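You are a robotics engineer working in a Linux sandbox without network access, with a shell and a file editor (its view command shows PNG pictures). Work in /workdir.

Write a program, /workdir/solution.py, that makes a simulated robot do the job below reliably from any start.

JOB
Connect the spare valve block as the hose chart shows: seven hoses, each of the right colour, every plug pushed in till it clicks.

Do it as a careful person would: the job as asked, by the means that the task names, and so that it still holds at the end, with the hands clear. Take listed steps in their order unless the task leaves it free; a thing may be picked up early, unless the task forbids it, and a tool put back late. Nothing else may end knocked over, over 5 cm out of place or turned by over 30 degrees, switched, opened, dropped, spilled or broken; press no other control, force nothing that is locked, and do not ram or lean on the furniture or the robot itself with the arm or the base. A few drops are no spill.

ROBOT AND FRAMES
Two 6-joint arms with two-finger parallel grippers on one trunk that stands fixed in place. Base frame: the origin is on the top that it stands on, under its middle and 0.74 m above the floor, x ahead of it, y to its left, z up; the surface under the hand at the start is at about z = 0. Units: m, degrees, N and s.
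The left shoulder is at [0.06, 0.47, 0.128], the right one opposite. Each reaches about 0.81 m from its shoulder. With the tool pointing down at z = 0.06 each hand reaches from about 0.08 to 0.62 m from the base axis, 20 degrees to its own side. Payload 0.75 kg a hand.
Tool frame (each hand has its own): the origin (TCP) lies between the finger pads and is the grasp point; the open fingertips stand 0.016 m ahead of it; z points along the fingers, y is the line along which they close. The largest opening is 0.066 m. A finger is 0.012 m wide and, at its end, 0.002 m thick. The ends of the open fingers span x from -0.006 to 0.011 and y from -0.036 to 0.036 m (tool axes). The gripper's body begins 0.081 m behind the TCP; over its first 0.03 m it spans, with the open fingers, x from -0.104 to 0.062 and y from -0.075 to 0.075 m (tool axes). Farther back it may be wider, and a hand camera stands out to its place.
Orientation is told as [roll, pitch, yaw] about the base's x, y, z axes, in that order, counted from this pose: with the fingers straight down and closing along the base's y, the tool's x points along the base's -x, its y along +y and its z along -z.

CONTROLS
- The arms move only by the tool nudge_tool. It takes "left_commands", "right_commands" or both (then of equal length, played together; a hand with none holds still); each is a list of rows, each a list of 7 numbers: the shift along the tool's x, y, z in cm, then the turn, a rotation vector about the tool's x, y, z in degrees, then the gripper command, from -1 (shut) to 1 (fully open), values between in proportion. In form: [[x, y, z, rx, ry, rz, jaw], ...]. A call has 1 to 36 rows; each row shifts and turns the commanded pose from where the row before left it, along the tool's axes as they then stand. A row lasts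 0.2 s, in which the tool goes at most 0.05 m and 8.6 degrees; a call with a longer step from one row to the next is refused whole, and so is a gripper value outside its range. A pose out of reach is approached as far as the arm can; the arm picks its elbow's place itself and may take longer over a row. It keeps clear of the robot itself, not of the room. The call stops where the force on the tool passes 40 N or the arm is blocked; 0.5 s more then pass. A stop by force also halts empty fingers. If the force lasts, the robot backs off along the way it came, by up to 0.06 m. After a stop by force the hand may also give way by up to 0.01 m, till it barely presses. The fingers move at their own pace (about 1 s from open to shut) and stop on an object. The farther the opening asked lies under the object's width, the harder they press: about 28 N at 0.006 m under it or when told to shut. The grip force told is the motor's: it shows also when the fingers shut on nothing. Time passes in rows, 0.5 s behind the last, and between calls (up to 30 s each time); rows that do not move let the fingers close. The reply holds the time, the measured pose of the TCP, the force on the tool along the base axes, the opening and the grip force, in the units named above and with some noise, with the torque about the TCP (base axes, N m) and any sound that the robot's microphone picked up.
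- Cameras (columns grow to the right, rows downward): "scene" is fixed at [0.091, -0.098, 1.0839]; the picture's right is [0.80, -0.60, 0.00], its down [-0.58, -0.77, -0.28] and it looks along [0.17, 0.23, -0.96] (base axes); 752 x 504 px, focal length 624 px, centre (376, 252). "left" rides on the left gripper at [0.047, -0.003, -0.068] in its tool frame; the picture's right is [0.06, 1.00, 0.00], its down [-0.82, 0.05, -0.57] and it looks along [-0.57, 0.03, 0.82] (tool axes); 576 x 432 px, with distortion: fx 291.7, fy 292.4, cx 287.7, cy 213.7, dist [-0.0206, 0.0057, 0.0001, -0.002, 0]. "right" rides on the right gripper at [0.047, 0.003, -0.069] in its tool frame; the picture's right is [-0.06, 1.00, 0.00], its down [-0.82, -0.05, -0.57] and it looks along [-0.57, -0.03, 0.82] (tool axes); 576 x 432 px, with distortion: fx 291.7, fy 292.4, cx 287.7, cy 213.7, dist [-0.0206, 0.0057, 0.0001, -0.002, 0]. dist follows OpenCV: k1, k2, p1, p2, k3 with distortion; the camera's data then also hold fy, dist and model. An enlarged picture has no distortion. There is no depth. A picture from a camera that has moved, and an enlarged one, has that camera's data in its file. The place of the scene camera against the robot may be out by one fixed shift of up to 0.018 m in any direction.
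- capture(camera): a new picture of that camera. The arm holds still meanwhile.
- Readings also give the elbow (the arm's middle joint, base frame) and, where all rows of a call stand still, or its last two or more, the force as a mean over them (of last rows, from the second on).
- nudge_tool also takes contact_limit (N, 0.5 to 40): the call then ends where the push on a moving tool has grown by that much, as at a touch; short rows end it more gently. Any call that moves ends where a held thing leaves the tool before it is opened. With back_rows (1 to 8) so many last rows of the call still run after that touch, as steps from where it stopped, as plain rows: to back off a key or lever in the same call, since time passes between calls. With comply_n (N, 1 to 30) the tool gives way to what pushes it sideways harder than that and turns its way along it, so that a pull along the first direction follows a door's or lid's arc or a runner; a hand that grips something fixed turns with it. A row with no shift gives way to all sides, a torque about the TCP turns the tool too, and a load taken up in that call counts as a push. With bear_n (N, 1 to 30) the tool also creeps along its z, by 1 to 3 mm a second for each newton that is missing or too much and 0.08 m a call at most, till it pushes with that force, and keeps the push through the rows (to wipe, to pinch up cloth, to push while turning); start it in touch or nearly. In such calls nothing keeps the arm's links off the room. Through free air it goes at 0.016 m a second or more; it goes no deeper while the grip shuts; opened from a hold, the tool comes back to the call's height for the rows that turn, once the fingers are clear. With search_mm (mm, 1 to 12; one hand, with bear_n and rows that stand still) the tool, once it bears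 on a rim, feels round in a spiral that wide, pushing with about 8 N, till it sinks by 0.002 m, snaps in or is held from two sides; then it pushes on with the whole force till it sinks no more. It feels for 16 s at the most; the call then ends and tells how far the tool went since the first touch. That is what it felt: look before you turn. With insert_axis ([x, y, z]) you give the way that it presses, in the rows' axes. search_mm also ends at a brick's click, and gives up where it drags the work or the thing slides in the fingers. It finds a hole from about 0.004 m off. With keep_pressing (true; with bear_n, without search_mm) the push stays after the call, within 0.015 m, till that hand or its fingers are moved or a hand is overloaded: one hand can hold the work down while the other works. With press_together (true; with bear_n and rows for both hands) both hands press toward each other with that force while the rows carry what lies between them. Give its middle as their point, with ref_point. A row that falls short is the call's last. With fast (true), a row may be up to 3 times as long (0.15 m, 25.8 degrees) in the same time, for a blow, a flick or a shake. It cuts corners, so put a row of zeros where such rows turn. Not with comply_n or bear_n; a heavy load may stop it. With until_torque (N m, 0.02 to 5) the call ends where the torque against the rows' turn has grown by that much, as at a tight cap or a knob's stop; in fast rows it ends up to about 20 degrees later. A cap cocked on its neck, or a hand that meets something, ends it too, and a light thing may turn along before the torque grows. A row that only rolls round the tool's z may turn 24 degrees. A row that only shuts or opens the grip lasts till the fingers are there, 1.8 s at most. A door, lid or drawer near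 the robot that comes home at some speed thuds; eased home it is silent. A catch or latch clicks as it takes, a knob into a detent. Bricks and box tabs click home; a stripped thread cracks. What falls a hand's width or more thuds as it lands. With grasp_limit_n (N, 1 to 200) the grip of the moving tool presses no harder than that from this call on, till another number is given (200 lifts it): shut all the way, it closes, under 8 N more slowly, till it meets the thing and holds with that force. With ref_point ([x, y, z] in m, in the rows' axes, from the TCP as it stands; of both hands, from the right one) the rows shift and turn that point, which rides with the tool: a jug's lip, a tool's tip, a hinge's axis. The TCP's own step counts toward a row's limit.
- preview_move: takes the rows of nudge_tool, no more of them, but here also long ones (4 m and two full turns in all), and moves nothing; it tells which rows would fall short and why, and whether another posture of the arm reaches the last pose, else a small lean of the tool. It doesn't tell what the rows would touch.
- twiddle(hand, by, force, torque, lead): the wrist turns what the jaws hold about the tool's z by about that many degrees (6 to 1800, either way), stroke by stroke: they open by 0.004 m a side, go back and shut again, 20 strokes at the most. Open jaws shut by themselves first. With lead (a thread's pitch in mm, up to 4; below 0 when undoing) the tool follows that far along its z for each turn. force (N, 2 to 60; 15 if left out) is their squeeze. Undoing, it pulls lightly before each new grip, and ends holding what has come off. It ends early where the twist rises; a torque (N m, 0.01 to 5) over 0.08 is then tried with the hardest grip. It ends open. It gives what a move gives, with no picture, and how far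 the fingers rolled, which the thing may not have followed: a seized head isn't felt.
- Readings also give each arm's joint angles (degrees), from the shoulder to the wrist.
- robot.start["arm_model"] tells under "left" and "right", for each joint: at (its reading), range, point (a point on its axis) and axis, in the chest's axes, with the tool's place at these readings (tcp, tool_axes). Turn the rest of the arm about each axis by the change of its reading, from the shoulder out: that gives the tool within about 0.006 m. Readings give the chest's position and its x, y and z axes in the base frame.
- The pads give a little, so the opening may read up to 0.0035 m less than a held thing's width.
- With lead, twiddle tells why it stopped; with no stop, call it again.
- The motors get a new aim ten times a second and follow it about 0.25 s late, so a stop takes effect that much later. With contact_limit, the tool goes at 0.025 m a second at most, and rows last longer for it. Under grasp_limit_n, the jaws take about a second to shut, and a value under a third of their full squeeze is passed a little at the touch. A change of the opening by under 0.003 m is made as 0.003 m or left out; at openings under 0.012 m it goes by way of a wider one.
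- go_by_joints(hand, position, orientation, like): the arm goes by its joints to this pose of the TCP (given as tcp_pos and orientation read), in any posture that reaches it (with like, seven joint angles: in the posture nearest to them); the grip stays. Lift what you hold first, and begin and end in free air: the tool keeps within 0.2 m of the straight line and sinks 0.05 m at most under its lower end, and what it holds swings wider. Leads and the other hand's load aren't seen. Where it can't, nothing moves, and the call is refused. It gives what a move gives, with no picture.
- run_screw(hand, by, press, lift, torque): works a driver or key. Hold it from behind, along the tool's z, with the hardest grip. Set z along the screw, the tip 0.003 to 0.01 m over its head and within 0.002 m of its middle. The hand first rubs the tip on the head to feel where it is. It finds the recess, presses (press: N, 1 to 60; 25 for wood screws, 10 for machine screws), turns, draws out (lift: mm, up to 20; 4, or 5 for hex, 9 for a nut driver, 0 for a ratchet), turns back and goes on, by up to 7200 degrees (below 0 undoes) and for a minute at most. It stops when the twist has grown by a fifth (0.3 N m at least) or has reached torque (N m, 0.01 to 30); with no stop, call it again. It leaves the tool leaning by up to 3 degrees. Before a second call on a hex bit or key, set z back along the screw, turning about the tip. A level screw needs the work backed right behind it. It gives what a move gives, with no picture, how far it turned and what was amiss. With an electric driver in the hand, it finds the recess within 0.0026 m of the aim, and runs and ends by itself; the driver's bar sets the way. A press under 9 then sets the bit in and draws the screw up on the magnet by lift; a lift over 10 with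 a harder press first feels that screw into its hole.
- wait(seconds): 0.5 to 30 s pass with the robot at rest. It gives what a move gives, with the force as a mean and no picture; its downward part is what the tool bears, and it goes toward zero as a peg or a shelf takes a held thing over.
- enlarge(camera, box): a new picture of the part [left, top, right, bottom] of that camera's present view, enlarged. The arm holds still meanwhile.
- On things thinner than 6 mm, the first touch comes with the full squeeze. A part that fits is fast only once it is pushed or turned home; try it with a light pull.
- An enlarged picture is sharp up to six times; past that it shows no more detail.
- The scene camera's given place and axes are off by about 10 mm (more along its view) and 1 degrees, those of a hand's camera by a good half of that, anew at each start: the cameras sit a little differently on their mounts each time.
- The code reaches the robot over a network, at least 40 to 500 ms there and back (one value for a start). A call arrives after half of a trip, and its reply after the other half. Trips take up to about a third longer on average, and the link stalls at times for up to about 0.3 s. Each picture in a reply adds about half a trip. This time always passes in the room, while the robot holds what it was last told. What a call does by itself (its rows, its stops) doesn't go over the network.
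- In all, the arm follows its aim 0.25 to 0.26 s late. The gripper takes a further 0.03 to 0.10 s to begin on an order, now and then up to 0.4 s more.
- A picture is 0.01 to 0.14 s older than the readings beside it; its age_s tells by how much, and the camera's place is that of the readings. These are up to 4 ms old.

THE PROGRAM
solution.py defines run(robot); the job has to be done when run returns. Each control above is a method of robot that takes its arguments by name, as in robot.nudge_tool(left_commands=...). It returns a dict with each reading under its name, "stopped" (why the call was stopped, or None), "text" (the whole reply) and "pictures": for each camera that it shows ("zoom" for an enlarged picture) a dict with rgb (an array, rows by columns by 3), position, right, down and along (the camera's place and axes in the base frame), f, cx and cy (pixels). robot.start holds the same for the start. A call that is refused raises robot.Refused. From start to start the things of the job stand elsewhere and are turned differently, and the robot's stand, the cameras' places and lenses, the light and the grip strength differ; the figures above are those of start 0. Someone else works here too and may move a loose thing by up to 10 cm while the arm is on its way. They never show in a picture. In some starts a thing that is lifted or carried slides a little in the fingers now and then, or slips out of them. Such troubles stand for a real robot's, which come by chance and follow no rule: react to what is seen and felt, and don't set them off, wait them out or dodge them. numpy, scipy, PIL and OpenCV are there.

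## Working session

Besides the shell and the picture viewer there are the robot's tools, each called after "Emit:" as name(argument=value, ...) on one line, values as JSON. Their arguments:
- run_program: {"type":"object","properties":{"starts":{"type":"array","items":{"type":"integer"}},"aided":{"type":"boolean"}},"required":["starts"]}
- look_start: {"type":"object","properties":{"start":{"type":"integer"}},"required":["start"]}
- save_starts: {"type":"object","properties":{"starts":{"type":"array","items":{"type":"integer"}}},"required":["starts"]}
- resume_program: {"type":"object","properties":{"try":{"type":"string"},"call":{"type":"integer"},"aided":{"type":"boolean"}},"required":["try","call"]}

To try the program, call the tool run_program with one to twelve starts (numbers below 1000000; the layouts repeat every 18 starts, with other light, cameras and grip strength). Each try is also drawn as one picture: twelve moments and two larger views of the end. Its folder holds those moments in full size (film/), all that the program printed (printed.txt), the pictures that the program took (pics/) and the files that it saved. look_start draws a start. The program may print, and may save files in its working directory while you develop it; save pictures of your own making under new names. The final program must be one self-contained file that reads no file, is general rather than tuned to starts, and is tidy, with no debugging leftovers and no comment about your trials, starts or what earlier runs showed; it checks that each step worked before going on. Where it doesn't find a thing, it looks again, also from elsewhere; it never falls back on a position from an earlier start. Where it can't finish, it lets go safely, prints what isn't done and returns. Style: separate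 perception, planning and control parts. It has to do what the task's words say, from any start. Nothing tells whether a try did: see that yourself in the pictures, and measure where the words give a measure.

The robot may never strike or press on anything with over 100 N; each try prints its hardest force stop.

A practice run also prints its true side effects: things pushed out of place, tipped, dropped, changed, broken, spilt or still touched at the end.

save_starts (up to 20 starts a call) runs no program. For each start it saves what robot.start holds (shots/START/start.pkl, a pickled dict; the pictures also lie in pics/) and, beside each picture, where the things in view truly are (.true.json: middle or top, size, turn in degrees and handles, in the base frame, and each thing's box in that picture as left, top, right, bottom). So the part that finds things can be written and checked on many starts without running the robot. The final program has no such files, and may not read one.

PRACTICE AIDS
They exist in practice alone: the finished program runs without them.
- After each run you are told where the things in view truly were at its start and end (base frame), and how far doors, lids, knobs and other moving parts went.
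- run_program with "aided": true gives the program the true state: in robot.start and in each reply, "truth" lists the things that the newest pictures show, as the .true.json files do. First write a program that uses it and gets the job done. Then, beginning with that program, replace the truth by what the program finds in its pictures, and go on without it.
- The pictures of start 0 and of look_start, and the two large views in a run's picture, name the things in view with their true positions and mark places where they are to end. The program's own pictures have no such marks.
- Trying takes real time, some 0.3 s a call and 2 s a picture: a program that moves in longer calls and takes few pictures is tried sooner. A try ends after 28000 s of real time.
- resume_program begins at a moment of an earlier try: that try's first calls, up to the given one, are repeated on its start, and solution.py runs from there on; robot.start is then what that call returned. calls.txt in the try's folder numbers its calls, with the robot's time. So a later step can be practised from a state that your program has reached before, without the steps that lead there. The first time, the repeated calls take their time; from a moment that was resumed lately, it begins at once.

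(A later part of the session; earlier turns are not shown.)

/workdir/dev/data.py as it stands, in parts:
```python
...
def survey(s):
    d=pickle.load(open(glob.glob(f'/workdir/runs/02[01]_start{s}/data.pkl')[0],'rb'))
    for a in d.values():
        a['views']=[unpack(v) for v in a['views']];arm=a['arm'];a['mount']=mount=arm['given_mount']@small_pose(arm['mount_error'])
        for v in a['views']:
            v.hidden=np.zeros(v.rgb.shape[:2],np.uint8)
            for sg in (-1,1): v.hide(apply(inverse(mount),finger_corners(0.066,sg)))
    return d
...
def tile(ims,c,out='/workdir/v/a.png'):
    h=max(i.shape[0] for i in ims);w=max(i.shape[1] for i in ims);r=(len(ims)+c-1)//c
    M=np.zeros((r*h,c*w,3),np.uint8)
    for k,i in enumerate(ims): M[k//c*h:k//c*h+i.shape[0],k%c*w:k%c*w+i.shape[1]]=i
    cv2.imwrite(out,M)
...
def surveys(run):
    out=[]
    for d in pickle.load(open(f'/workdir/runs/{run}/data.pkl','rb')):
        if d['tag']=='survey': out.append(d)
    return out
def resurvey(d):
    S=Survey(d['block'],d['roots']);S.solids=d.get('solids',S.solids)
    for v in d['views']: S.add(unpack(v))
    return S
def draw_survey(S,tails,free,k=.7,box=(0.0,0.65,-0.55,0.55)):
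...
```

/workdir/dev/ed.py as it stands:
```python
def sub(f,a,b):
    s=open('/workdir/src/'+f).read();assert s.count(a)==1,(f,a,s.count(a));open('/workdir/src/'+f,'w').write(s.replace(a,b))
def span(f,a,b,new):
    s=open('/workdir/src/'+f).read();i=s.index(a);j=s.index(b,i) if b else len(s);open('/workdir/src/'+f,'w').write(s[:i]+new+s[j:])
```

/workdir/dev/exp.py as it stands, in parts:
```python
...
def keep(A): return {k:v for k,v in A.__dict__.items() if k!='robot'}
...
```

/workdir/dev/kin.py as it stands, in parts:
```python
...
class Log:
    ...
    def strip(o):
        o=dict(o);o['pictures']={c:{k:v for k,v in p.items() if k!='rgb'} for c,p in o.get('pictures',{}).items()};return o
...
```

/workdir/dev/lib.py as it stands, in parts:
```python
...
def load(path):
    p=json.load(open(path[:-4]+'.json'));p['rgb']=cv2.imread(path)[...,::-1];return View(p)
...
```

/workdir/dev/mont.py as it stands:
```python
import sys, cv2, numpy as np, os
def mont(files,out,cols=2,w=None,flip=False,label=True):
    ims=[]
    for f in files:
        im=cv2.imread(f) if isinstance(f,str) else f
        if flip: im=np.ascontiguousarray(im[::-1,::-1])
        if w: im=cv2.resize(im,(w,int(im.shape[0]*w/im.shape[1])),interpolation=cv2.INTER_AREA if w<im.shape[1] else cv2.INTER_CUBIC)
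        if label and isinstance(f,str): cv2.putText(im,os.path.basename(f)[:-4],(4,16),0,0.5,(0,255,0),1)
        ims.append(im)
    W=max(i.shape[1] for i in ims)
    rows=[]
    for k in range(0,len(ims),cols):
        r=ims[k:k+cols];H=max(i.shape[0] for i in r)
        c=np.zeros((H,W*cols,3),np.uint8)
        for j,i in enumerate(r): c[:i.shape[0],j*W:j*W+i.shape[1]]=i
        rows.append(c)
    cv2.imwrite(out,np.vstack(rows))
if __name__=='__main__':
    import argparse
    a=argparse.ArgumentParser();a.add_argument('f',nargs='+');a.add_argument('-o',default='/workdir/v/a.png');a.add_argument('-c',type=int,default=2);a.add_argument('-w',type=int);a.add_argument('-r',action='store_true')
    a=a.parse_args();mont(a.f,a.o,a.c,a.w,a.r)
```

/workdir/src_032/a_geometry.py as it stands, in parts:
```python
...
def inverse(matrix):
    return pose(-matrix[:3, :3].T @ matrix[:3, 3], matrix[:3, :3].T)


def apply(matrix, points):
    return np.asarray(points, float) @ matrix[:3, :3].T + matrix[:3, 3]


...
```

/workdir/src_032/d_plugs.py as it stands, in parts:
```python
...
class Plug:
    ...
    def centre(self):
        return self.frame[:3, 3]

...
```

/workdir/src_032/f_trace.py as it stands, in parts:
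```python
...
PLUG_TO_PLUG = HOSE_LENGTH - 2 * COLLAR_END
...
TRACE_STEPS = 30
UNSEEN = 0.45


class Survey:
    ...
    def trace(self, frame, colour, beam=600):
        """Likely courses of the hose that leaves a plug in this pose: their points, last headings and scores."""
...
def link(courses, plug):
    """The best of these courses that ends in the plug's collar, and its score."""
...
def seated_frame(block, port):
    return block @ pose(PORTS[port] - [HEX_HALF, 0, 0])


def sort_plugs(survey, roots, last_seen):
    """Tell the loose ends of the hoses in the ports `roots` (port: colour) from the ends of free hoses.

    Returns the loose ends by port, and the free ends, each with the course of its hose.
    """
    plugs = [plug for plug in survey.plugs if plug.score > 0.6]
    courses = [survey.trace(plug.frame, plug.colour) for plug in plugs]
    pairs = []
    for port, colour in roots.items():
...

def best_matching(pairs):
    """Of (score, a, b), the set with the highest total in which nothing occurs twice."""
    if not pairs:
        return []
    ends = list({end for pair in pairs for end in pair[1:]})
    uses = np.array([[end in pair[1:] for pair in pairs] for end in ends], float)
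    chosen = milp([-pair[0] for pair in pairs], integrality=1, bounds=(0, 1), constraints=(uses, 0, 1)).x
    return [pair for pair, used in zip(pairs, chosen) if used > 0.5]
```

```bash
cd /workdir && ls runs | tr '\n' ' '; echo; cat dev/exp.py dev/lib.py | head -80; grep -h "missing \['" runs/03[28]_start*/detail.txt | wc -l; grep -c "missing \['" runs/03[28]_start*/detail.txt; nproc
```

```text
002_start1 003_start0 004_start0 005_start0 006_start0 006_start14 006_start9 007_start0 008_start14 009_start14 010_start14 011_start14 012_start14 013_start14 014_start14 015_start14 016_start14 017_start14 018_start14 019_start0 019_start1 019_start2 019_start3 019_start4 019_start5 019_start6 019_start7 019_start8 020_start0 020_start1 020_start2 020_start3 020_start4 020_start5 020_start6 020_start7 020_start8 021_start10 021_start11 021_start12 021_start13 021_start14 021_start15 021_start16 021_start17 021_start9 022_start10 022_start14 022_start3 022_start7 023_start10 023_start3 024_start10 024_start3 025_start3 026_start3 027_start3 028_start3 028_start7 029_start4 029_start5 029_start7 029_start8 030_start0 030_start1 030_start2 030_start6 030_start8 030_start9 031_start1 031_start10 031_start11 031_start12 031_start13 031_start14 031_start15 031_start16 031_start17 031_start6 031_start8 031_start9 032_start18 032_start19 032_start20 032_start21 032_start22 032_start23 032_start24 032_start25 032_start26 032_start27 032_start28 032_start29 033_start25 034_start25 035_start24 036_start25 037_start24 038_start30 038_start31 038_start32 038_start33 038_start34 038_start35 038_start36 038_start37 038_start38 038_start39 038_start40 038_start41 
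from lib import *
from kin import Log
def TP(p,r=0,pi=0,y=0): return pose(p,euler(r,pi,y)@TOOL_DOWN)
def show(a,tag=''):
    T=a.tool;print(tag,a.reply['time_s'],T[:3,3],rpy(T[:3,:3]@TOOL_DOWN).round(1),'F',a.force,'gap',a.gap,a.reply['stopped'],extra(a.reply))
def extra(o): return [l for l in o['text'].split('\n') if not l.startswith(('left_','right_','time_s','chest','left joints','right joints','truth'))]
def calibrate(A,verbose=False):
    s=A.sign;c=Calibration(A);log=[]
    for p,e in [([0.24,0.10,0.16],[0,-50,-22]),([0.22,0.03,0.14],[0,-45,0]),([0.22,-0.02,0.14],[-10,-30,0])]:
        A.move(TP([p[0],p[1]*s,p[2]],e[0]*s,e[1],e[2]*s),shift=0.045,degrees=8,still=2);v=A.look();r=find_block(v)
        log.append(len(r[1]) if r else 0)
        if r: break
    c.add(v,r[0])
    for p,e in [([-0.14,0.15,0.09],[0,-20,-40]),([-0.11,0.06,0.14],[0,-8,0]),([-0.09,0.03,0.08],[-20,-35,0]),([-0.12,0.05,0.06],[10,-40,20])]:
        for dy in (0,0.02,0.04,0.06,0.08):
            try: path=A.solve([c.block@TP([p[0],(p[1]+dy)*s,p[2]],e[0]*s,e[1],e[2]*s)],0.045,8)
            except OutOfReach: continue
            if path[-1][2]>np.radians(40): break
        A.follow(path,still=2);v=A.look()
        g=inverse(v.camera)@c.block;r=track_block(v,g)
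        if r and len(r[1])>=12:
            d=difference(r[0],g);log.append((len(r[1]),round(np.linalg.norm(d[:3])*1000,1)));c.add(v,r[0])
        else: log.append(None)
    c.log=log
    if verbose: print(A.side,log,'offs',np.degrees(A.offsets).round(1),'mount',A.mount_error,'block',c.block[:3,3],rpy(c.block[:3,:3]))
    return c
def plugs(o): return [t for t in o['truth'] if t['name']=='hose plug'] if isinstance(o['truth'],list) else [t for t in o['truth']['things'] if t['name']=='hose plug']
def state(*a): pickle.dump(a,open('state.pkl','wb'))
def grasp_pose(P,yaw,lean=22,back=0.006): return pose(P,euler(0,0,yaw))@pose([-back,0,0])@TP([0,0,0],0,-lean,0)@pose([0,0,-0.011])
def truth(o):
    t=o['truth'];t=t if isinstance(t,list) else t['things']
    return [(x['centre'],x['yaw'],x['tilt']) for x in t if x['name']=='hose plug']
def scene(robot,P,r=120):
    sc=View(robot.start['pictures']['scene']) if 'scene' in robot.start['pictures'] else robot.sc
    p=sc.pixels(apply(inverse(sc.reported),P))
    return robot.enlarge(camera='scene',box=[max(0,int(p[0]-r)),max(0,int(p[1]-r*.67)),min(752,int(p[0]+r)),min(504,int(p[1]+r*.67))])
def restore(robot,d):
    A=Arm.__new__(Arm);A.__dict__.update(d);A.robot=robot;return A
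def keep(A): return {k:v for k,v in A.__dict__.items() if k!='robot'}
def near(o,P):
    t=truth(o);return min(t,key=lambda x:np.linalg.norm(np.array(x[0])-P)) if t else None
def snd(o): return [l[:90] for l in extra(o) if 'stops so far' not in l]
def line(a,tag=''):
    T=a.tool;print(tag,(T[:3,3]*1000).round(1),rpy(T[:3,:3]@TOOL_DOWN).round(1),'F',a.force,'gap',a.gap,snd(a.reply))
import glob,json,pickle,sys,os,time
sys.path.insert(0,'/workdir/dev')
for _f in sorted(glob.glob('/workdir/src/[a-y]_*.py')): exec(compile(open(_f).read(),_f,'exec'))
from mont import mont
from plot import plot,grid
np.set_printoptions(precision=4,suppress=True,linewidth=160)
def load(path):
    p=json.load(open(path[:-4]+'.json'));p['rgb']=cv2.imread(path)[...,::-1];return View(p)
def bgr(v): return np.ascontiguousarray(np.clip(v.rgb if hasattr(v,'rgb') else v,0,255).astype(np.uint8)[...,::-1])
def rpy(R): return Rotation.from_matrix(R).as_euler('xyz',degrees=True)
def drawblock(im,v,B,good=()):
    for m in MARKS:
        p=v.pixels(apply(B,m.centre))
        if v.shows(p): cv2.circle(im,tuple(np.round(p*8).astype(int)),16,(0,255,0) if m in good else (0,0,255),-1,cv2.LINE_AA,3)
    return im
58
runs/032_start18/detail.txt:0
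runs/032_start19/detail.txt:0
runs/032_start20/detail.txt:0
runs/032_start21/detail.txt:8
runs/032_start22/detail.txt:0
runs/032_start23/detail.txt:8
runs/032_start24/detail.txt:10
runs/032_start25/detail.txt:0
runs/032_start26/detail.txt:0
runs/032_start27/detail.txt:3
runs/032_start28/detail.txt:0
runs/032_start29/detail.txt:0
runs/038_start30/detail.txt:20
runs/038_start31/detail.txt:0
runs/038_start32/detail.txt:0
runs/038_start33/detail.txt:0
runs/038_start34/detail.txt:0
runs/038_start35/detail.txt:0
runs/038_start36/detail.txt:1
runs/038_start37/detail.txt:3
runs/038_start38/detail.txt:4
runs/038_start39/detail.txt:0
runs/038_start40/detail.txt:0
runs/038_start41/detail.txt:1
2
```

```bash
cd /workdir && cat runs/038_start30/printed.txt; grep -E "tails|==|!!|chose" runs/038_start30/detail.txt | tail -50
```

```text
port E: no plug was found that the hand can take
port E: no plug was found that the hand can take
port E: no plug was found that the hand can take
port E: no plug was found that the hand can take
port E: no plug was found that the hand can take
port F: stopped in row 5 (right hand): the held thing left the tool; the commanded pose is now the measured one
port E: no plug was found that the hand can take
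Done: 1-C blue, 2-A blue, 3-D blue, 4-B blue, 5-G black, 6-E black, 7-F red.
  tails {'1': (141, 144, 158), '2': (137, 104, 158), '3': (133, 66, 158), '4': (131, 12, 165), '5': (127, -58, 180), '7': (129, -164, -173)} missing ['6'] free 0
  tails {'1': (141, 144, 158), '2': (137, 104, 158), '3': (133, 66, 158), '4': (131, 12, 165), '5': (131, -58, 180), '7': (126, -165, -173)} missing ['6'] free 0
!! port E: no plug was found that the hand can take
== E FAILED call 490 t 674.7
  tails {'1': (143, 144, 158), '2': (139, 104, 158), '3': (139, 64, 158), '4': (130, 12, 165), '5': (129, -58, 180), '7': (128, -164, -173)} missing ['6'] free 0
  tails {'1': (143, 144, 158), '2': (139, 104, 158), '3': (139, 64, 158), '4': (130, 12, 165), '5': (129, -58, 180), '7': (128, -165, -173)} missing ['6'] free 0
!! port E: no plug was found that the hand can take
== E FAILED call 502 t 694.1
  tails {'1': (140, 144, 158), '2': (138, 104, 158), '3': (133, 65, 158), '4': (131, 11, 165), '5': (130, -58, 180), '7': (127, -165, -173)} missing ['6'] free 0
  tails {'1': (140, 144, 158), '2': (138, 104, 158), '3': (133, 65, 158), '4': (133, 11, 165), '5': (130, -58, 180), '7': (127, -165, -173)} missing ['6'] free 0
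!! port E: no plug was found that the hand can take
== E FAILED call 514 t 713.4
  tails {'1': (142, 144, 158), '2': (138, 104, 158), '3': (138, 64, 158), '4': (132, 11, 165), '5': (128, -58, 180), '7': (128, -165, -173)} missing ['6'] free 0
  tails {'1': (142, 144, 158), '2': (138, 104, 158), '3': (138, 64, 158), '4': (133, 11, 165), '5': (128, -58, 180), '7': (126, -165, -173)} missing ['6'] free 0
!! port E: no plug was found that the hand can take
== E FAILED call 526 t 732.4
  tails {'1': (140, 144, 158), '2': (136, 104, 158), '3': (136, 64, 158), '4': (131, 11, 165), '5': (130, -58, 180), '7': (127, -165, -173)} missing ['6'] free 0
  tails {'1': (140, 144, 158), '2': (136, 104, 158), '3': (136, 64, 158), '4': (131, 12, 165), '5': (130, -58, 180), '7': (128, -164, -173)} missing ['6'] free 0
!! port E: no plug was found that the hand can take
== E FAILED call 538 t 751.2
  tails {'1': (140, 145, 158), '2': (136, 105, 158), '3': (135, 65, 158), '4': (131, 11, 165), '5': (130, -57, 180), '7': (127, -165, -173)} missing ['6'] free 0
  chose red [ 127.2 -165.3    7. ] -173 score 0.84
!! port F: stopped in row 5 (right hand): the held thing left the tool; the commanded pose is now the measured one
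== F FAILED call 558 t 780.7
  tails {'1': (140, 145, 158), '2': (138, 105, 158), '3': (136, 65, 158), '4': (132, 11, 165), '5': (130, -57, 180), '7': (126, -161, -173)} missing ['6'] free 0
  chose red [ 125.9 -160.9    7. ] -173 score 0.84
== F home call 631 t 872.8
  tails {'1': (142, 144, 158), '2': (138, 104, 158), '3': (138, 64, 158), '4': (130, 12, 165), '5': (128, -58, 180)} missing ['6'] free 0
  chose black [127.8 -58.    7. ] 180 score 0.90
== G home call 685 t 945.3
  tails {'1': (133, 153, 158), '2': (131, 109, 165), '3': (129, 69, 165), '4': (129, 19, 165)} missing ['6'] free 0
  chose blue [129.1  69.    7. ] 165 score 0.92
== D home call 740 t 1020.1
  tails {'1': (134, 153, 158), '2': (132, 109, 165), '4': (127, 20, 165)} missing ['6'] free 0
  chose blue [133.7 152.6   7. ] 158 score 0.93
== C home call 807 t 1107.5
  tails {'2': (133, 108, 165), '4': (127, 20, 165)} missing ['6'] free 0
  chose blue [126.6  20.2   7. ] 165 score 0.90
== B home call 864 t 1182.8
  tails {'2': (132, 109, 165)} missing ['6'] free 0
  chose blue [132.  108.5   7. ] 165 score 0.92
== A home call 923 t 1260.1
  tails {} missing ['6'] free 0
  tails {} missing ['6'] free 0
!! port E: no plug was found that the hand can take
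== E FAILED call 936 t 1281.4
  tails {'6': (167, -65, 180)} missing [] free 0
  chose black [166.9 -65.4   7. ] 180 score 0.89
== E home call 993 t 1354.2
!! Done: 1-C blue, 2-A blue, 3-D blue, 4-B blue, 5-G black, 6-E black, 7-F red.
```

```bash
cd /workdir/dev && cat > miss.py <<'EOF'
from data import *
import re
out=[]
for run in sorted(glob.glob('/workdir/runs/03[28]_start*')):
    run=os.path.basename(run)
    lines=[l for l in open(f'/workdir/runs/{run}/detail.txt') if l.startswith('  tails')]
    idx=[i for i,l in enumerate(lines) if "missing ['" in l]
    if not idx: continue
    print(run,[(i,re.search(r"missing (\[.*?\])",lines[i]).group(1)) for i in idx],len(lines))
EOF
python miss.py; ls -la /workdir/runs/038_start30/data.pkl; df -h /workdir | tail -1; free -g
```

```text
032_start21 [(4, "['5', '6']"), (5, "['4', '5', '6']"), (6, "['5', '6']"), (7, "['5', '6']"), (8, "['5', '6']"), (9, "['5', '6']"), (10, "['5', '6']"), (11, "['5', '6']")] 19
032_start23 [(3, "['2']"), (4, "['2']"), (5, "['1', '2', '3', '4']"), (6, "['1', '2', '3', '4']"), (7, "['1', '2', '3', '4']"), (8, "['1', '2', '3', '4']"), (9, "['1', '2', '3', '4']"), (10, "['1', '2', '3', '4']")] 15
032_start24 [(5, "['2', '3', '4']"), (6, "['2', '3', '4']"), (7, "['2', '3', '4']"), (8, "['2', '3', '4']"), (9, "['2', '3', '4']"), (12, "['2', '4']"), (13, "['2', '4']"), (16, "['2', '3', '4']"), (17, "['2', '3', '4']"), (20, "['2', '3']")] 29
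032_start27 [(5, "['4']"), (6, "['4']"), (7, "['2', '4']")] 15
038_start30 [(6, "['6']"), (7, "['6']"), (8, "['6']"), (9, "['6']"), (10, "['6']"), (11, "['6']"), (12, "['6']"), (13, "['6']"), (14, "['6']"), (15, "['6']"), (16, "['6']"), (17, "['6']"), (18, "['6']"), (19, "['6']"), (20, "['6']"), (21, "['6']"), (22, "['6']"), (23, "['6']"), (24, "['6']"), (25, "['6']")] 27
038_start36 [(1, "['4']")] 17
038_start37 [(6, "['2', '4']"), (7, "['2']"), (8, "['2']")] 16
038_start38 [(5, "['2', '4']"), (6, "['2', '4']"), (7, "['2', '4']"), (9, "['2', '4']")] 18
038_start41 [(8, "['3']")] 17
-rw-r--r-- 1 agent agent 161088339 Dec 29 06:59 /workdir/runs/038_start30/data.pkl
/dev/vda        252G   16G   66G  20% /
               total        used        free      shared  buff/cache   available
Mem:               3           0           3           0           0           3
Swap:              0           0           0
```

```bash
cd /workdir/dev && cat > miss2.py <<'EOF'
from data import *
cases=[('038_start30',7),('032_start21',7),('032_start23',6),('032_start24',8),('038_start38',6),('038_start37',7)]
ims=[];keep=[]
for run,i in cases:
    d=surveys(run)[i];keep.append((run,i,d));S=resurvey(d);t=time.time()
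    tails,free=sort_plugs(S,d['roots'],d['last'])
    print(run,i,d['roots'],list(tails),len(free),len(S.views),'%.1fs'%(time.time()-t))
    ims.append(draw_survey(S,tails,free,k=.75,box=(0.05,0.5,-0.38,0.38)))
pickle.dump(keep,open('/tmp/cases.pkl','wb'))
tile(ims,2)
EOF
python miss2.py
```

```text
038_start30 7 {'1': 'blue', '2': 'blue', '3': 'blue', '4': 'blue', '5': 'black', '6': 'black', '7': 'red'} ['1', '2', '3', '4', '5', '7'] 0 2 0.7s
032_start21 7 {'4': 'blue', '5': 'black', '6': 'black', '7': 'red'} ['4', '7'] 2 2 0.5s
032_start23 6 {'1': 'blue', '2': 'blue', '3': 'blue', '4': 'blue', '5': 'black'} ['5'] 3 2 0.4s
032_start24 8 {'1': 'blue', '2': 'blue', '3': 'blue', '4': 'blue', '5': 'black'} ['1', '5'] 3 2 0.5s
038_start38 6 {'1': 'blue', '2': 'blue', '3': 'blue', '4': 'blue', '5': 'black'} ['1', '3', '5'] 4 2 0.5s
038_start37 7 {'1': 'blue', '2': 'blue', '3': 'blue', '4': 'blue', '5': 'black'} ['1', '3', '4', '5'] 3 2 0.5s
```

View /workdir/v/a.png

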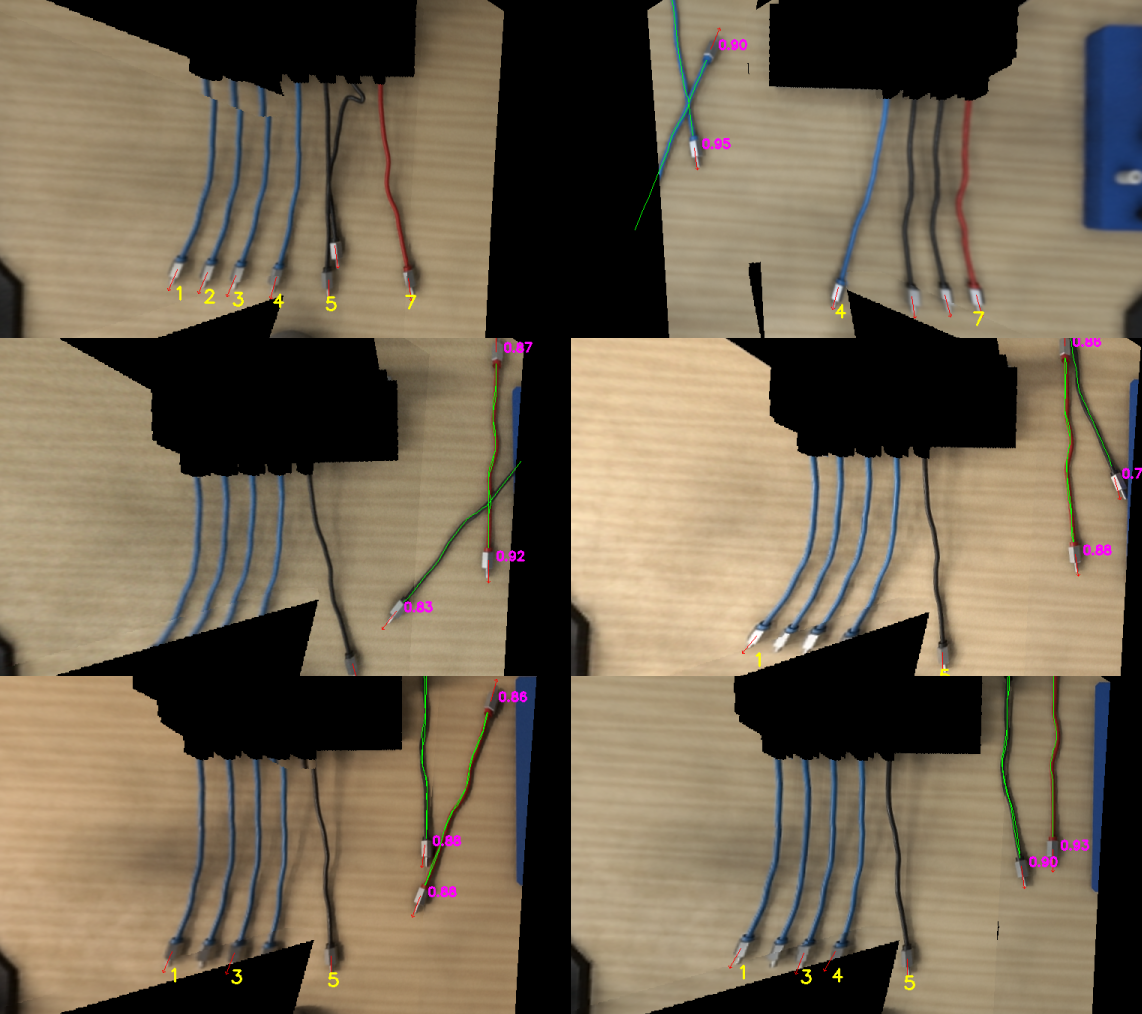

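```bash
cd /workdir/dev && python - <<'EOF'
from ed import *
span('f_trace.py','def sort_plugs','def best_matching','''def hose_pairs(survey, plugs, courses, roots, last_seen):
    """(score, port or plug, plug) for every two ends that may belong to one hose; plugs are told by their index."""
    pairs = []
    for port, colour in roots.items():
        from_port = survey.trace(seated_frame(survey.block, port), colour)
        for i, plug in enumerate(plugs):
            if plug.colour == colour:
                moved = np.linalg.norm(apply(inverse(survey.block), plug.centre) - last_seen.get(port, np.inf))
                known = np.exp(-(moved / 0.025) ** 2)
                pairs.append((link(from_port, plug)[1] + 0.3 * known + plug.score - 0.8, port, i))
    for i, j in itertools.combinations(range(len(plugs)), 2):
        if plugs[i].colour == plugs[j].colour:
            both = (link(courses[i], plugs[j])[1] + link(courses[j], plugs[i])[1]) / 2
            pairs.append((both + min(plugs[i].score, plugs[j].score) - 0.8, i, j))
    return [pair for pair in pairs if pair[0] > 0.4]


def tails_by_elimination(block, roots, singles):
    """Give ports whose hoses are too kinked to follow the left-over plugs whose hoses lead there, if none is in doubt."""
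    pairs = []
    for (port, colour), (i, (plug, course)) in itertools.product(roots.items(), enumerate(singles)):
        collar = apply(seated_frame(block, port), [COLLAR_END, 0, 0])
        gap = np.linalg.norm((course - collar)[:, :2], axis=1).min()
        if plug.colour == colour and gap < KINK_SIZE:
            pairs.append((1 - (gap / KINK_SIZE) ** 2, port, i))
    chosen = {port: i for _, port, i in best_matching(pairs)}
    return {port: singles[i][0] for port, i in chosen.items()
            if all(other in chosen and j in chosen.values() for _, other, j in pairs if other == port or j == i)}


def sort_plugs(survey, roots, last_seen):
    """Tell the loose ends of the hoses in the ports `roots` (port: colour) from the ends of free hoses.

    Returns the loose ends by port, and the free ends, each with the course of its hose.
    """
    plugs = [plug for plug in survey.plugs if plug.score > 0.6]
    courses = [survey.trace(plug.frame, plug.colour) for plug in plugs]
    partners = {}
    for _, a, b in best_matching(hose_pairs(survey, plugs, courses, roots, last_seen)):
        partners[a], partners[b] = b, a
    tails = {port: plugs[partners[port]] for port in roots if port in partners}
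    unmatched = {port: colour for port, colour in roots.items() if port not in tails}
    free, singles = [], []
    for i, (plug, (paths, _, scores)) in enumerate(zip(plugs, courses)):
        if i in partners and partners[i] not in roots:
            free.append((plug, link(courses[i], plugs[partners[i]])[0]))
        elif i not in partners and plug.score > 0.72 and plug.score + scores.max() > 1.3:
            spans = [np.linalg.norm(plug.centre - seated_frame(survey.block, port)[:3, 3])
                     for port, colour in unmatched.items() if colour == plug.colour]
            tied = min(spans, default=np.inf) < PLUG_TO_PLUG + 0.02
            (singles if tied else free).append((plug, paths[np.argmax(scores)]))
    return tails | tails_by_elimination(survey.block, unmatched, singles), free


''')
sub('f_trace.py','UNSEEN = 0.45\n','UNSEEN = 0.45\nKINK_SIZE = 0.055\n')
EOF
python --version
cat > miss3.py <<'EOF'
from data import *
import lib
old={}
old.update(lib.__dict__);exec(open('/workdir/src_032/f_trace.py').read(),old)
runs=sys.argv[1:]
for run in runs:
    lines=[l for l in open(f'/workdir/runs/{run}/detail.txt') if l.startswith('  tails')]
    for i,d in enumerate(surveys(run)):
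        if "missing ['" not in lines[i]: continue
        S=resurvey(d)
        t0,f0=old['sort_plugs'](S,d['roots'],d['last']);t1,f1=sort_plugs(S,d['roots'],d['last'])
        print(run,i,'miss',[k for k in d['roots'] if k not in t0],'new',{k:(p.centre[:2]*1000).round() for k,p in t1.items() if k not in t0},'same',all(t1[k] is t0[k] for k in t0),len(f0),len(f1),flush=True)
EOF
python miss3.py 038_start30 032_start21 032_start23 032_start24 032_start27 038_start36 038_start37 038_start38 038_start41
```

```text
Python 3.13.15
038_start30 6 miss ['6'] new {'6': array([173., -67.])} same True 2 2
038_start30 7 miss ['6'] new {'6': array([173., -66.])} same True 0 0
038_start30 8 miss ['6'] new {'6': array([173., -66.])} same True 0 0
038_start30 9 miss ['6'] new {'6': array([173., -66.])} same True 0 0
038_start30 10 miss ['6'] new {'6': array([170., -68.])} same True 0 0
038_start30 11 miss ['6'] new {'6': array([174., -66.])} same True 0 0
038_start30 12 miss ['6'] new {'6': array([171., -67.])} same True 0 0
038_start30 13 miss ['6'] new {'6': array([174., -66.])} same True 0 0
038_start30 14 miss ['6'] new {'6': array([171., -67.])} same True 0 0
038_start30 15 miss ['6'] new {'6': array([174., -66.])} same True 0 0
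038_start30 16 miss ['6'] new {'6': array([173., -66.])} same True 0 0
038_start30 17 miss ['6'] new {'6': array([172., -67.])} same True 0 0
038_start30 18 miss ['6'] new {'6': array([172., -67.])} same True 0 0
038_start30 19 miss ['6'] new {'6': array([174., -66.])} same True 0 0
038_start30 20 miss ['6'] new {'6': array([169., -61.])} same True 0 0
038_start30 21 miss ['6'] new {'6': array([172., -59.])} same True 0 0
038_start30 22 miss ['6'] new {'6': array([165., -60.])} same True 0 0
038_start30 23 miss ['6'] new {'6': array([170., -59.])} same True 0 0
038_start30 24 miss ['6'] new {'6': array([168., -65.])} same True 0 0
038_start30 25 miss ['6'] new {'6': array([165., -65.])} same True 0 0
032_start21 4 miss ['5', '6'] new {} same True 4 4
032_start21 5 miss ['4', '5', '6'] new {} same True 0 0
032_start21 6 miss ['5', '6'] new {} same True 4 4
032_start21 7 miss ['5', '6'] new {} same True 2 2
032_start21 8 miss ['5', '6'] new {} same True 0 0
032_start21 9 miss ['5', '6'] new {} same True 3 3
032_start21 10 miss ['5', '6'] new {} same True 0 0
032_start21 11 miss ['5', '6'] new {} same True 1 1
032_start23 3 miss ['2'] new {} same True 2 2
032_start23 4 miss ['2'] new {} same True 4 4
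032_start23 5 miss ['1', '2', '3', '4'] new {} same True 4 4
032_start23 6 miss ['1', '2', '3', '4'] new {} same True 3 3
032_start23 7 miss ['1', '2', '3', '4'] new {} same True 2 2
032_start23 8 miss ['1', '2', '3', '4'] new {} same True 0 0
032_start23 9 miss ['1', '2', '3', '4'] new {} same True 0 0
032_start23 10 miss ['1', '2', '3', '4'] new {} same True 0 0
032_start24 5 miss ['2', '3', '4'] new {} same True 4 4
032_start24 6 miss ['2', '3', '4'] new {} same True 3 3
032_start24 7 miss ['2', '3', '4'] new {} same True 3 3
032_start24 8 miss ['2', '3', '4'] new {} same True 3 3
032_start24 9 miss ['2', '3', '4'] new {} same True 3 3
032_start24 12 miss ['2', '4'] new {} same True 3 3
032_start24 13 miss ['2', '4'] new {} same True 3 3
032_start24 16 miss ['2', '3', '4'] new {} same True 3 3
032_start24 17 miss ['2', '3', '4'] new {} same True 3 3
032_start24 20 miss ['2', '3'] new {} same True 2 2
032_start27 5 miss ['4'] new {} same True 6 6
032_start27 6 miss ['4'] new {} same True 4 4
032_start27 7 miss ['2', '4'] new {} same True 2 2
038_start36 1 miss ['4'] new {} same True 4 4
038_start37 6 miss ['2', '4'] new {} same True 5 5
038_start37 7 miss ['2'] new {} same True 3 3
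038_start37 8 miss ['2'] new {} same True 1 1
038_start38 5 miss ['2', '4'] new {} same True 6 6
038_start38 6 miss ['2', '4'] new {} same True 4 4
038_start38 7 miss ['2', '4'] new {} same True 4 4
038_start38 9 miss ['2', '4'] new {} same True 2 2
038_start41 8 miss ['3'] new {} same True 2 2
```

```bash
cd /workdir/dev && python - <<'EOF'
from data import *
for s in range(18):
    fs=glob.glob(f'/workdir/shots/{s}/pics/*scene*.true.json')
    if not fs: continue
    th=json.load(open(fs[0]))['things']
    print(s,[(t['name'].split()[0],round(t['centre'][0],2),round(t['centre'][1],2)) for t in th if 'air hose' in t['name']],[(t['name'],np.round(t.get('centre',t.get('top')),2).tolist()) for t in th if 'block' in t['name']])
EOF
grep -h "^Done" /workdir/runs/03[28]_start*/printed.txt | sort | uniq -c
```

```text
0 [('blue', 0.33, 0.38), ('blue', 0.31, 0.3), ('blue', 0.35, 0.26), ('blue', 0.34, 0.19), ('black', 0.48, -0.16), ('black', 0.43, -0.1)] []
1 [('blue', 0.36, 0.3), ('blue', 0.44, 0.3), ('blue', 0.37, 0.24), ('blue', 0.37, 0.15), ('black', 0.38, -0.2), ('black', 0.29, -0.18)] []
2 [('blue', 0.36, 0.32), ('blue', 0.33, 0.25), ('blue', 0.32, 0.2), ('blue', 0.4, 0.19), ('black', 0.4, -0.19), ('black', 0.37, -0.23)] []
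3 [('blue', 0.43, 0.31), ('blue', 0.32, 0.26), ('blue', 0.45, 0.25), ('blue', 0.4, 0.15), ('black', 0.37, -0.18), ('black', 0.41, -0.23)] []
4 [('blue', 0.35, 0.28), ('blue', 0.4, 0.22), ('blue', 0.42, 0.1), ('blue', 0.43, 0.15), ('black', 0.34, -0.21), ('black', 0.4, -0.27)] []
5 [('blue', 0.28, 0.28), ('blue', 0.42, 0.23), ('blue', 0.28, 0.15), ('blue', 0.35, 0.17), ('black', 0.42, -0.23), ('black', 0.25, -0.24)] []
6 [('blue', 0.32, 0.28), ('blue', 0.3, 0.18), ('blue', 0.35, 0.17), ('blue', 0.31, 0.1), ('black', 0.38, -0.21), ('black', 0.43, -0.3)] []
7 [('blue', 0.36, 0.41), ('blue', 0.52, 0.4), ('blue', 0.4, 0.32), ('blue', 0.35, 0.24), ('black', 0.34, -0.08), ('black', 0.41, -0.12)] []
8 [('blue', 0.45, 0.32), ('blue', 0.44, 0.27), ('blue', 0.41, 0.2), ('blue', 0.39, 0.14), ('black', 0.46, -0.16), ('black', 0.37, -0.2)] []
9 [('blue', 0.51, 0.32), ('blue', 0.41, 0.25), ('blue', 0.5, 0.17), ('blue', 0.4, 0.13), ('black', 0.38, -0.16), ('black', 0.41, -0.22)] []
10 [('blue', 0.38, 0.28), ('blue', 0.29, 0.17), ('blue', 0.52, 0.17), ('blue', 0.39, 0.1), ('black', 0.38, -0.2), ('black', 0.31, -0.23)] []
11 [('blue', 0.43, 0.35), ('blue', 0.46, 0.26), ('blue', 0.42, 0.22), ('blue', 0.34, 0.16), ('black', 0.31, -0.17), ('black', 0.48, -0.24)] []
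12 [('blue', 0.32, 0.31), ('blue', 0.47, 0.27), ('blue', 0.43, 0.21), ('blue', 0.37, 0.18), ('black', 0.35, -0.18), ('black', 0.4, -0.18)] []
13 [('blue', 0.34, 0.26), ('blue', 0.51, 0.25), ('blue', 0.43, 0.23), ('blue', 0.35, 0.18), ('black', 0.33, -0.15), ('black', 0.35, -0.23)] []
14 [('blue', 0.52, 0.23), ('blue', 0.39, 0.27), ('blue', 0.36, 0.21), ('blue', 0.32, 0.14), ('black', 0.38, -0.18), ('black', 0.39, -0.24)] []
15 [('blue', 0.52, 0.34), ('blue', 0.43, 0.26), ('blue', 0.35, 0.18), ('blue', 0.41, 0.14), ('black', 0.39, -0.18), ('black', 0.39, -0.29)] []
16 [('blue', 0.29, 0.3), ('blue', 0.34, 0.18), ('blue', 0.42, 0.18), ('blue', 0.39, 0.15), ('black', 0.38, -0.18), ('black', 0.41, -0.23)] []
17 [('blue', 0.5, 0.31), ('blue', 0.41, 0.27), ('blue', 0.48, 0.22), ('blue', 0.4, 0.13), ('black', 0.35, -0.2), ('black', 0.49, -0.24)] []
     22 Done: 1-C blue, 2-A blue, 3-D blue, 4-B blue, 5-G black, 6-E black, 7-F red.
```

```bash
cd /workdir/dev && cat > margins.py <<'EOF'
from data import *
for run in sys.argv[1:]:
    res={}
    for i,d in enumerate(surveys(run)):
        if i%2: continue
        side='L' if np.mean([v['camera'][1,3] for v in d['views']])>d['block'][1,3] else 'R'
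        S=resurvey(d);plugs=[p for p in S.plugs if p.score>0.6];courses=[S.trace(p.frame,p.colour) for p in plugs]
        for sc,a,b in best_matching(hose_pairs(S,plugs,courses,d['roots'],{})):
            c=plugs[b].colour
            if (c=='blue')==(side=='L'): res.setdefault((c,'root' if a in d['roots'] else 'free'),[]).append(sc)
    print(run,' '.join('%s/%s %.2f|%.2f'%(k[0],k[1],min(v),np.median(v)) for k,v in sorted(res.items())),flush=True)
EOF
(OMP_NUM_THREADS=1 python margins.py $(cd ../runs; ls -d 038_start*) > /tmp/m1.txt &  OMP_NUM_THREADS=1 python margins.py $(cd ../runs; ls -d 032_start* | grep -v -E "20|25") > /tmp/m2.txt; wait); cat /tmp/m1.txt /tmp/m2.txt
```

```text
038_start30 black/free 0.97|0.97 black/root 0.43|0.90 blue/free 1.08|1.08 blue/root 0.80|1.08 red/free 1.00|1.02 red/root 0.99|1.00
038_start31 black/free 1.04|1.05 black/root 0.97|0.98 blue/free 1.08|1.10 blue/root 1.08|1.10 red/root 1.04|1.04
038_start32 black/free 1.03|1.03 black/root 0.93|0.96 blue/free 1.05|1.08 blue/root 1.02|1.09 red/root 0.99|1.00
038_start33 black/root 0.96|0.99 blue/free 1.09|1.09 blue/root 1.01|1.06 red/root 0.98|0.98
038_start34 black/free 1.05|1.05 black/root 0.94|0.95 blue/free 0.92|0.98 blue/root 0.96|1.06 red/free 0.98|0.98 red/root 0.97|0.97
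038_start35 black/free 1.03|1.03 black/root 0.95|0.96 blue/free 1.04|1.04 blue/root 1.02|1.08 red/root 1.02|1.02
038_start36 black/free 0.73|0.73 black/root 0.93|0.93 blue/free 1.09|1.09 blue/root 0.67|1.10 red/free 1.01|1.01 red/root 0.95|0.95
038_start37 black/free 1.00|1.00 black/root 0.91|0.96 blue/free 1.08|1.09 blue/root 1.06|1.09 red/root 1.03|1.03
038_start38 black/free 0.77|0.78 black/root 0.89|0.94 blue/free 1.07|1.10 blue/root 1.04|1.06 red/free 1.01|1.03 red/root 0.91|0.91
038_start39 black/free 0.99|1.02 black/root 0.94|0.95 blue/free 1.09|1.09 blue/root 1.03|1.08 red/free 0.84|0.85 red/root 1.00|1.00
038_start40 black/free 1.08|1.08 black/root 0.94|0.97 blue/free 1.08|1.08 blue/root 1.04|1.07 red/free 0.88|0.93 red/root 0.98|0.98
038_start41 black/root 0.94|0.95 blue/free 0.80|1.05 blue/root 1.07|1.10 red/free 0.96|0.99 red/root 1.02|1.02
032_start18 black/free 0.73|0.73 black/root 0.82|0.86 blue/free 1.09|1.10 blue/root 1.00|1.07 red/free 1.02|1.02 red/root 0.94|0.94
032_start19 black/free 0.88|0.95 black/root 0.85|0.89 blue/free 1.08|1.09 blue/root 1.04|1.08 red/free 0.81|0.89 red/root 0.97|0.97
032_start21 black/free 1.01|1.09 black/root 0.89|0.91 blue/free 1.00|1.04 blue/root 0.97|1.08 red/root 1.00|1.00
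032_start22 black/free 1.07|1.07 black/root 0.94|0.95 blue/free 0.80|0.95 blue/root 1.06|1.10 red/free 1.00|1.00 red/root 1.01|1.01
032_start23 black/root 0.95|0.96 blue/free 0.78|1.08 blue/root 1.08|1.10 red/free 0.99|0.99 red/root 1.03|1.03
032_start24 black/free 0.92|0.95 black/root 0.93|0.96 blue/free 1.06|1.09 blue/root 0.98|1.09 red/free 1.01|1.03 red/root 1.05|1.05
032_start26 black/free 0.50|0.51 black/root 0.81|0.92 blue/free 1.06|1.06 blue/root 1.00|1.07 red/free 1.00|1.01 red/root 0.96|0.96
032_start27 black/free 1.07|1.07 black/root 0.87|0.91 blue/free 1.03|1.03 blue/root 1.04|1.09 red/free 1.00|1.00 red/root 0.95|0.95
032_start28 black/free 1.05|1.05 black/root 0.95|0.96 blue/free 1.09|1.10 blue/root 1.04|1.08 red/free 1.03|1.03 red/root 1.02|1.02
032_start29 black/root 0.90|0.95 blue/free 1.06|1.06 blue/root 1.03|1.07 red/free 1.01|1.01 red/root 0.95|0.95
```

```bash
cd /workdir && grep -n "KINK_SIZE" src/*.py | head; python - <<'EOF'
import glob,re,ast
src=open('/workdir/src/0_head.txt').read()+'\n\n\n'.join(open(f).read().strip('\n') for f in sorted(glob.glob('/workdir/src/[a-y]_*.py')))+'\n'
t=ast.parse(src)
names=set()
for n in ast.walk(t):
    if isinstance(n,(ast.FunctionDef,ast.ClassDef)): names.add(n.name)
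    if isinstance(n,ast.Attribute) and isinstance(n.ctx,ast.Store): names.add(n.attr)
for n in t.body:
    if isinstance(n,ast.Assign):
        for x in ast.walk(n.targets[0]):
            if isinstance(x,ast.Name): names.add(x.id)
    if isinstance(n,(ast.Import,ast.ImportFrom)):
        for a in n.names: names.add(a.asname or a.name)
loads={n.id for n in ast.walk(t) if isinstance(n,ast.Name) and isinstance(n.ctx,ast.Load)}|{n.attr for n in ast.walk(t) if isinstance(n,ast.Attribute) and isinstance(n.ctx,ast.Load)}
print('unused',sorted(names-loads))
print(len(src.split('\n')),len(src))
EOF
awk 'length>120{print FILENAME":"FNR": "length}' src/*; python -m pyflakes --version; python -m pycodestyle --version
```

```text
src/f_trace.py:9:KINK_SIZE = 0.055
src/f_trace.py:111:        if plug.colour == colour and gap < KINK_SIZE:
src/f_trace.py:112:            pairs.append((1 - (gap / KINK_SIZE) ** 2, port, i))
unused ['ndimage']
1727 85899
src/c_block.py:108: 121
src/c_block.py:120: 121
src/d_plugs.py:79: 132
src/e_fit.py:45: 128
src/e_fit.py:51: 123
src/e_fit.py:88: 128
src/f_trace.py:27: 125
src/f_trace.py:106: 122
src/k_plan.py:52: 122
src/k_plan.py:93: 128
src/m_kin.py:80: 121
src/n_arm.py:87: 121
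src/n_arm.py:97: 128
src/n_arm.py:111: 124
src/n_arm.py:175: 122
src/n_arm.py:190: 121
src/p_hand.py:209: 123
src/p_hand.py:273: 129
src/r_job.py:5: 129
src/r_job.py:63: 122
src/r_job.py:69: 121
src/r_job.py:95: 127
src/r_job.py:99: 130
src/r_job.py:101: 131
src/r_job.py:182: 126
src/r_job.py:203: 123
python3.13: No module named pyflakes
python3.13: No module named pycodestyle
```

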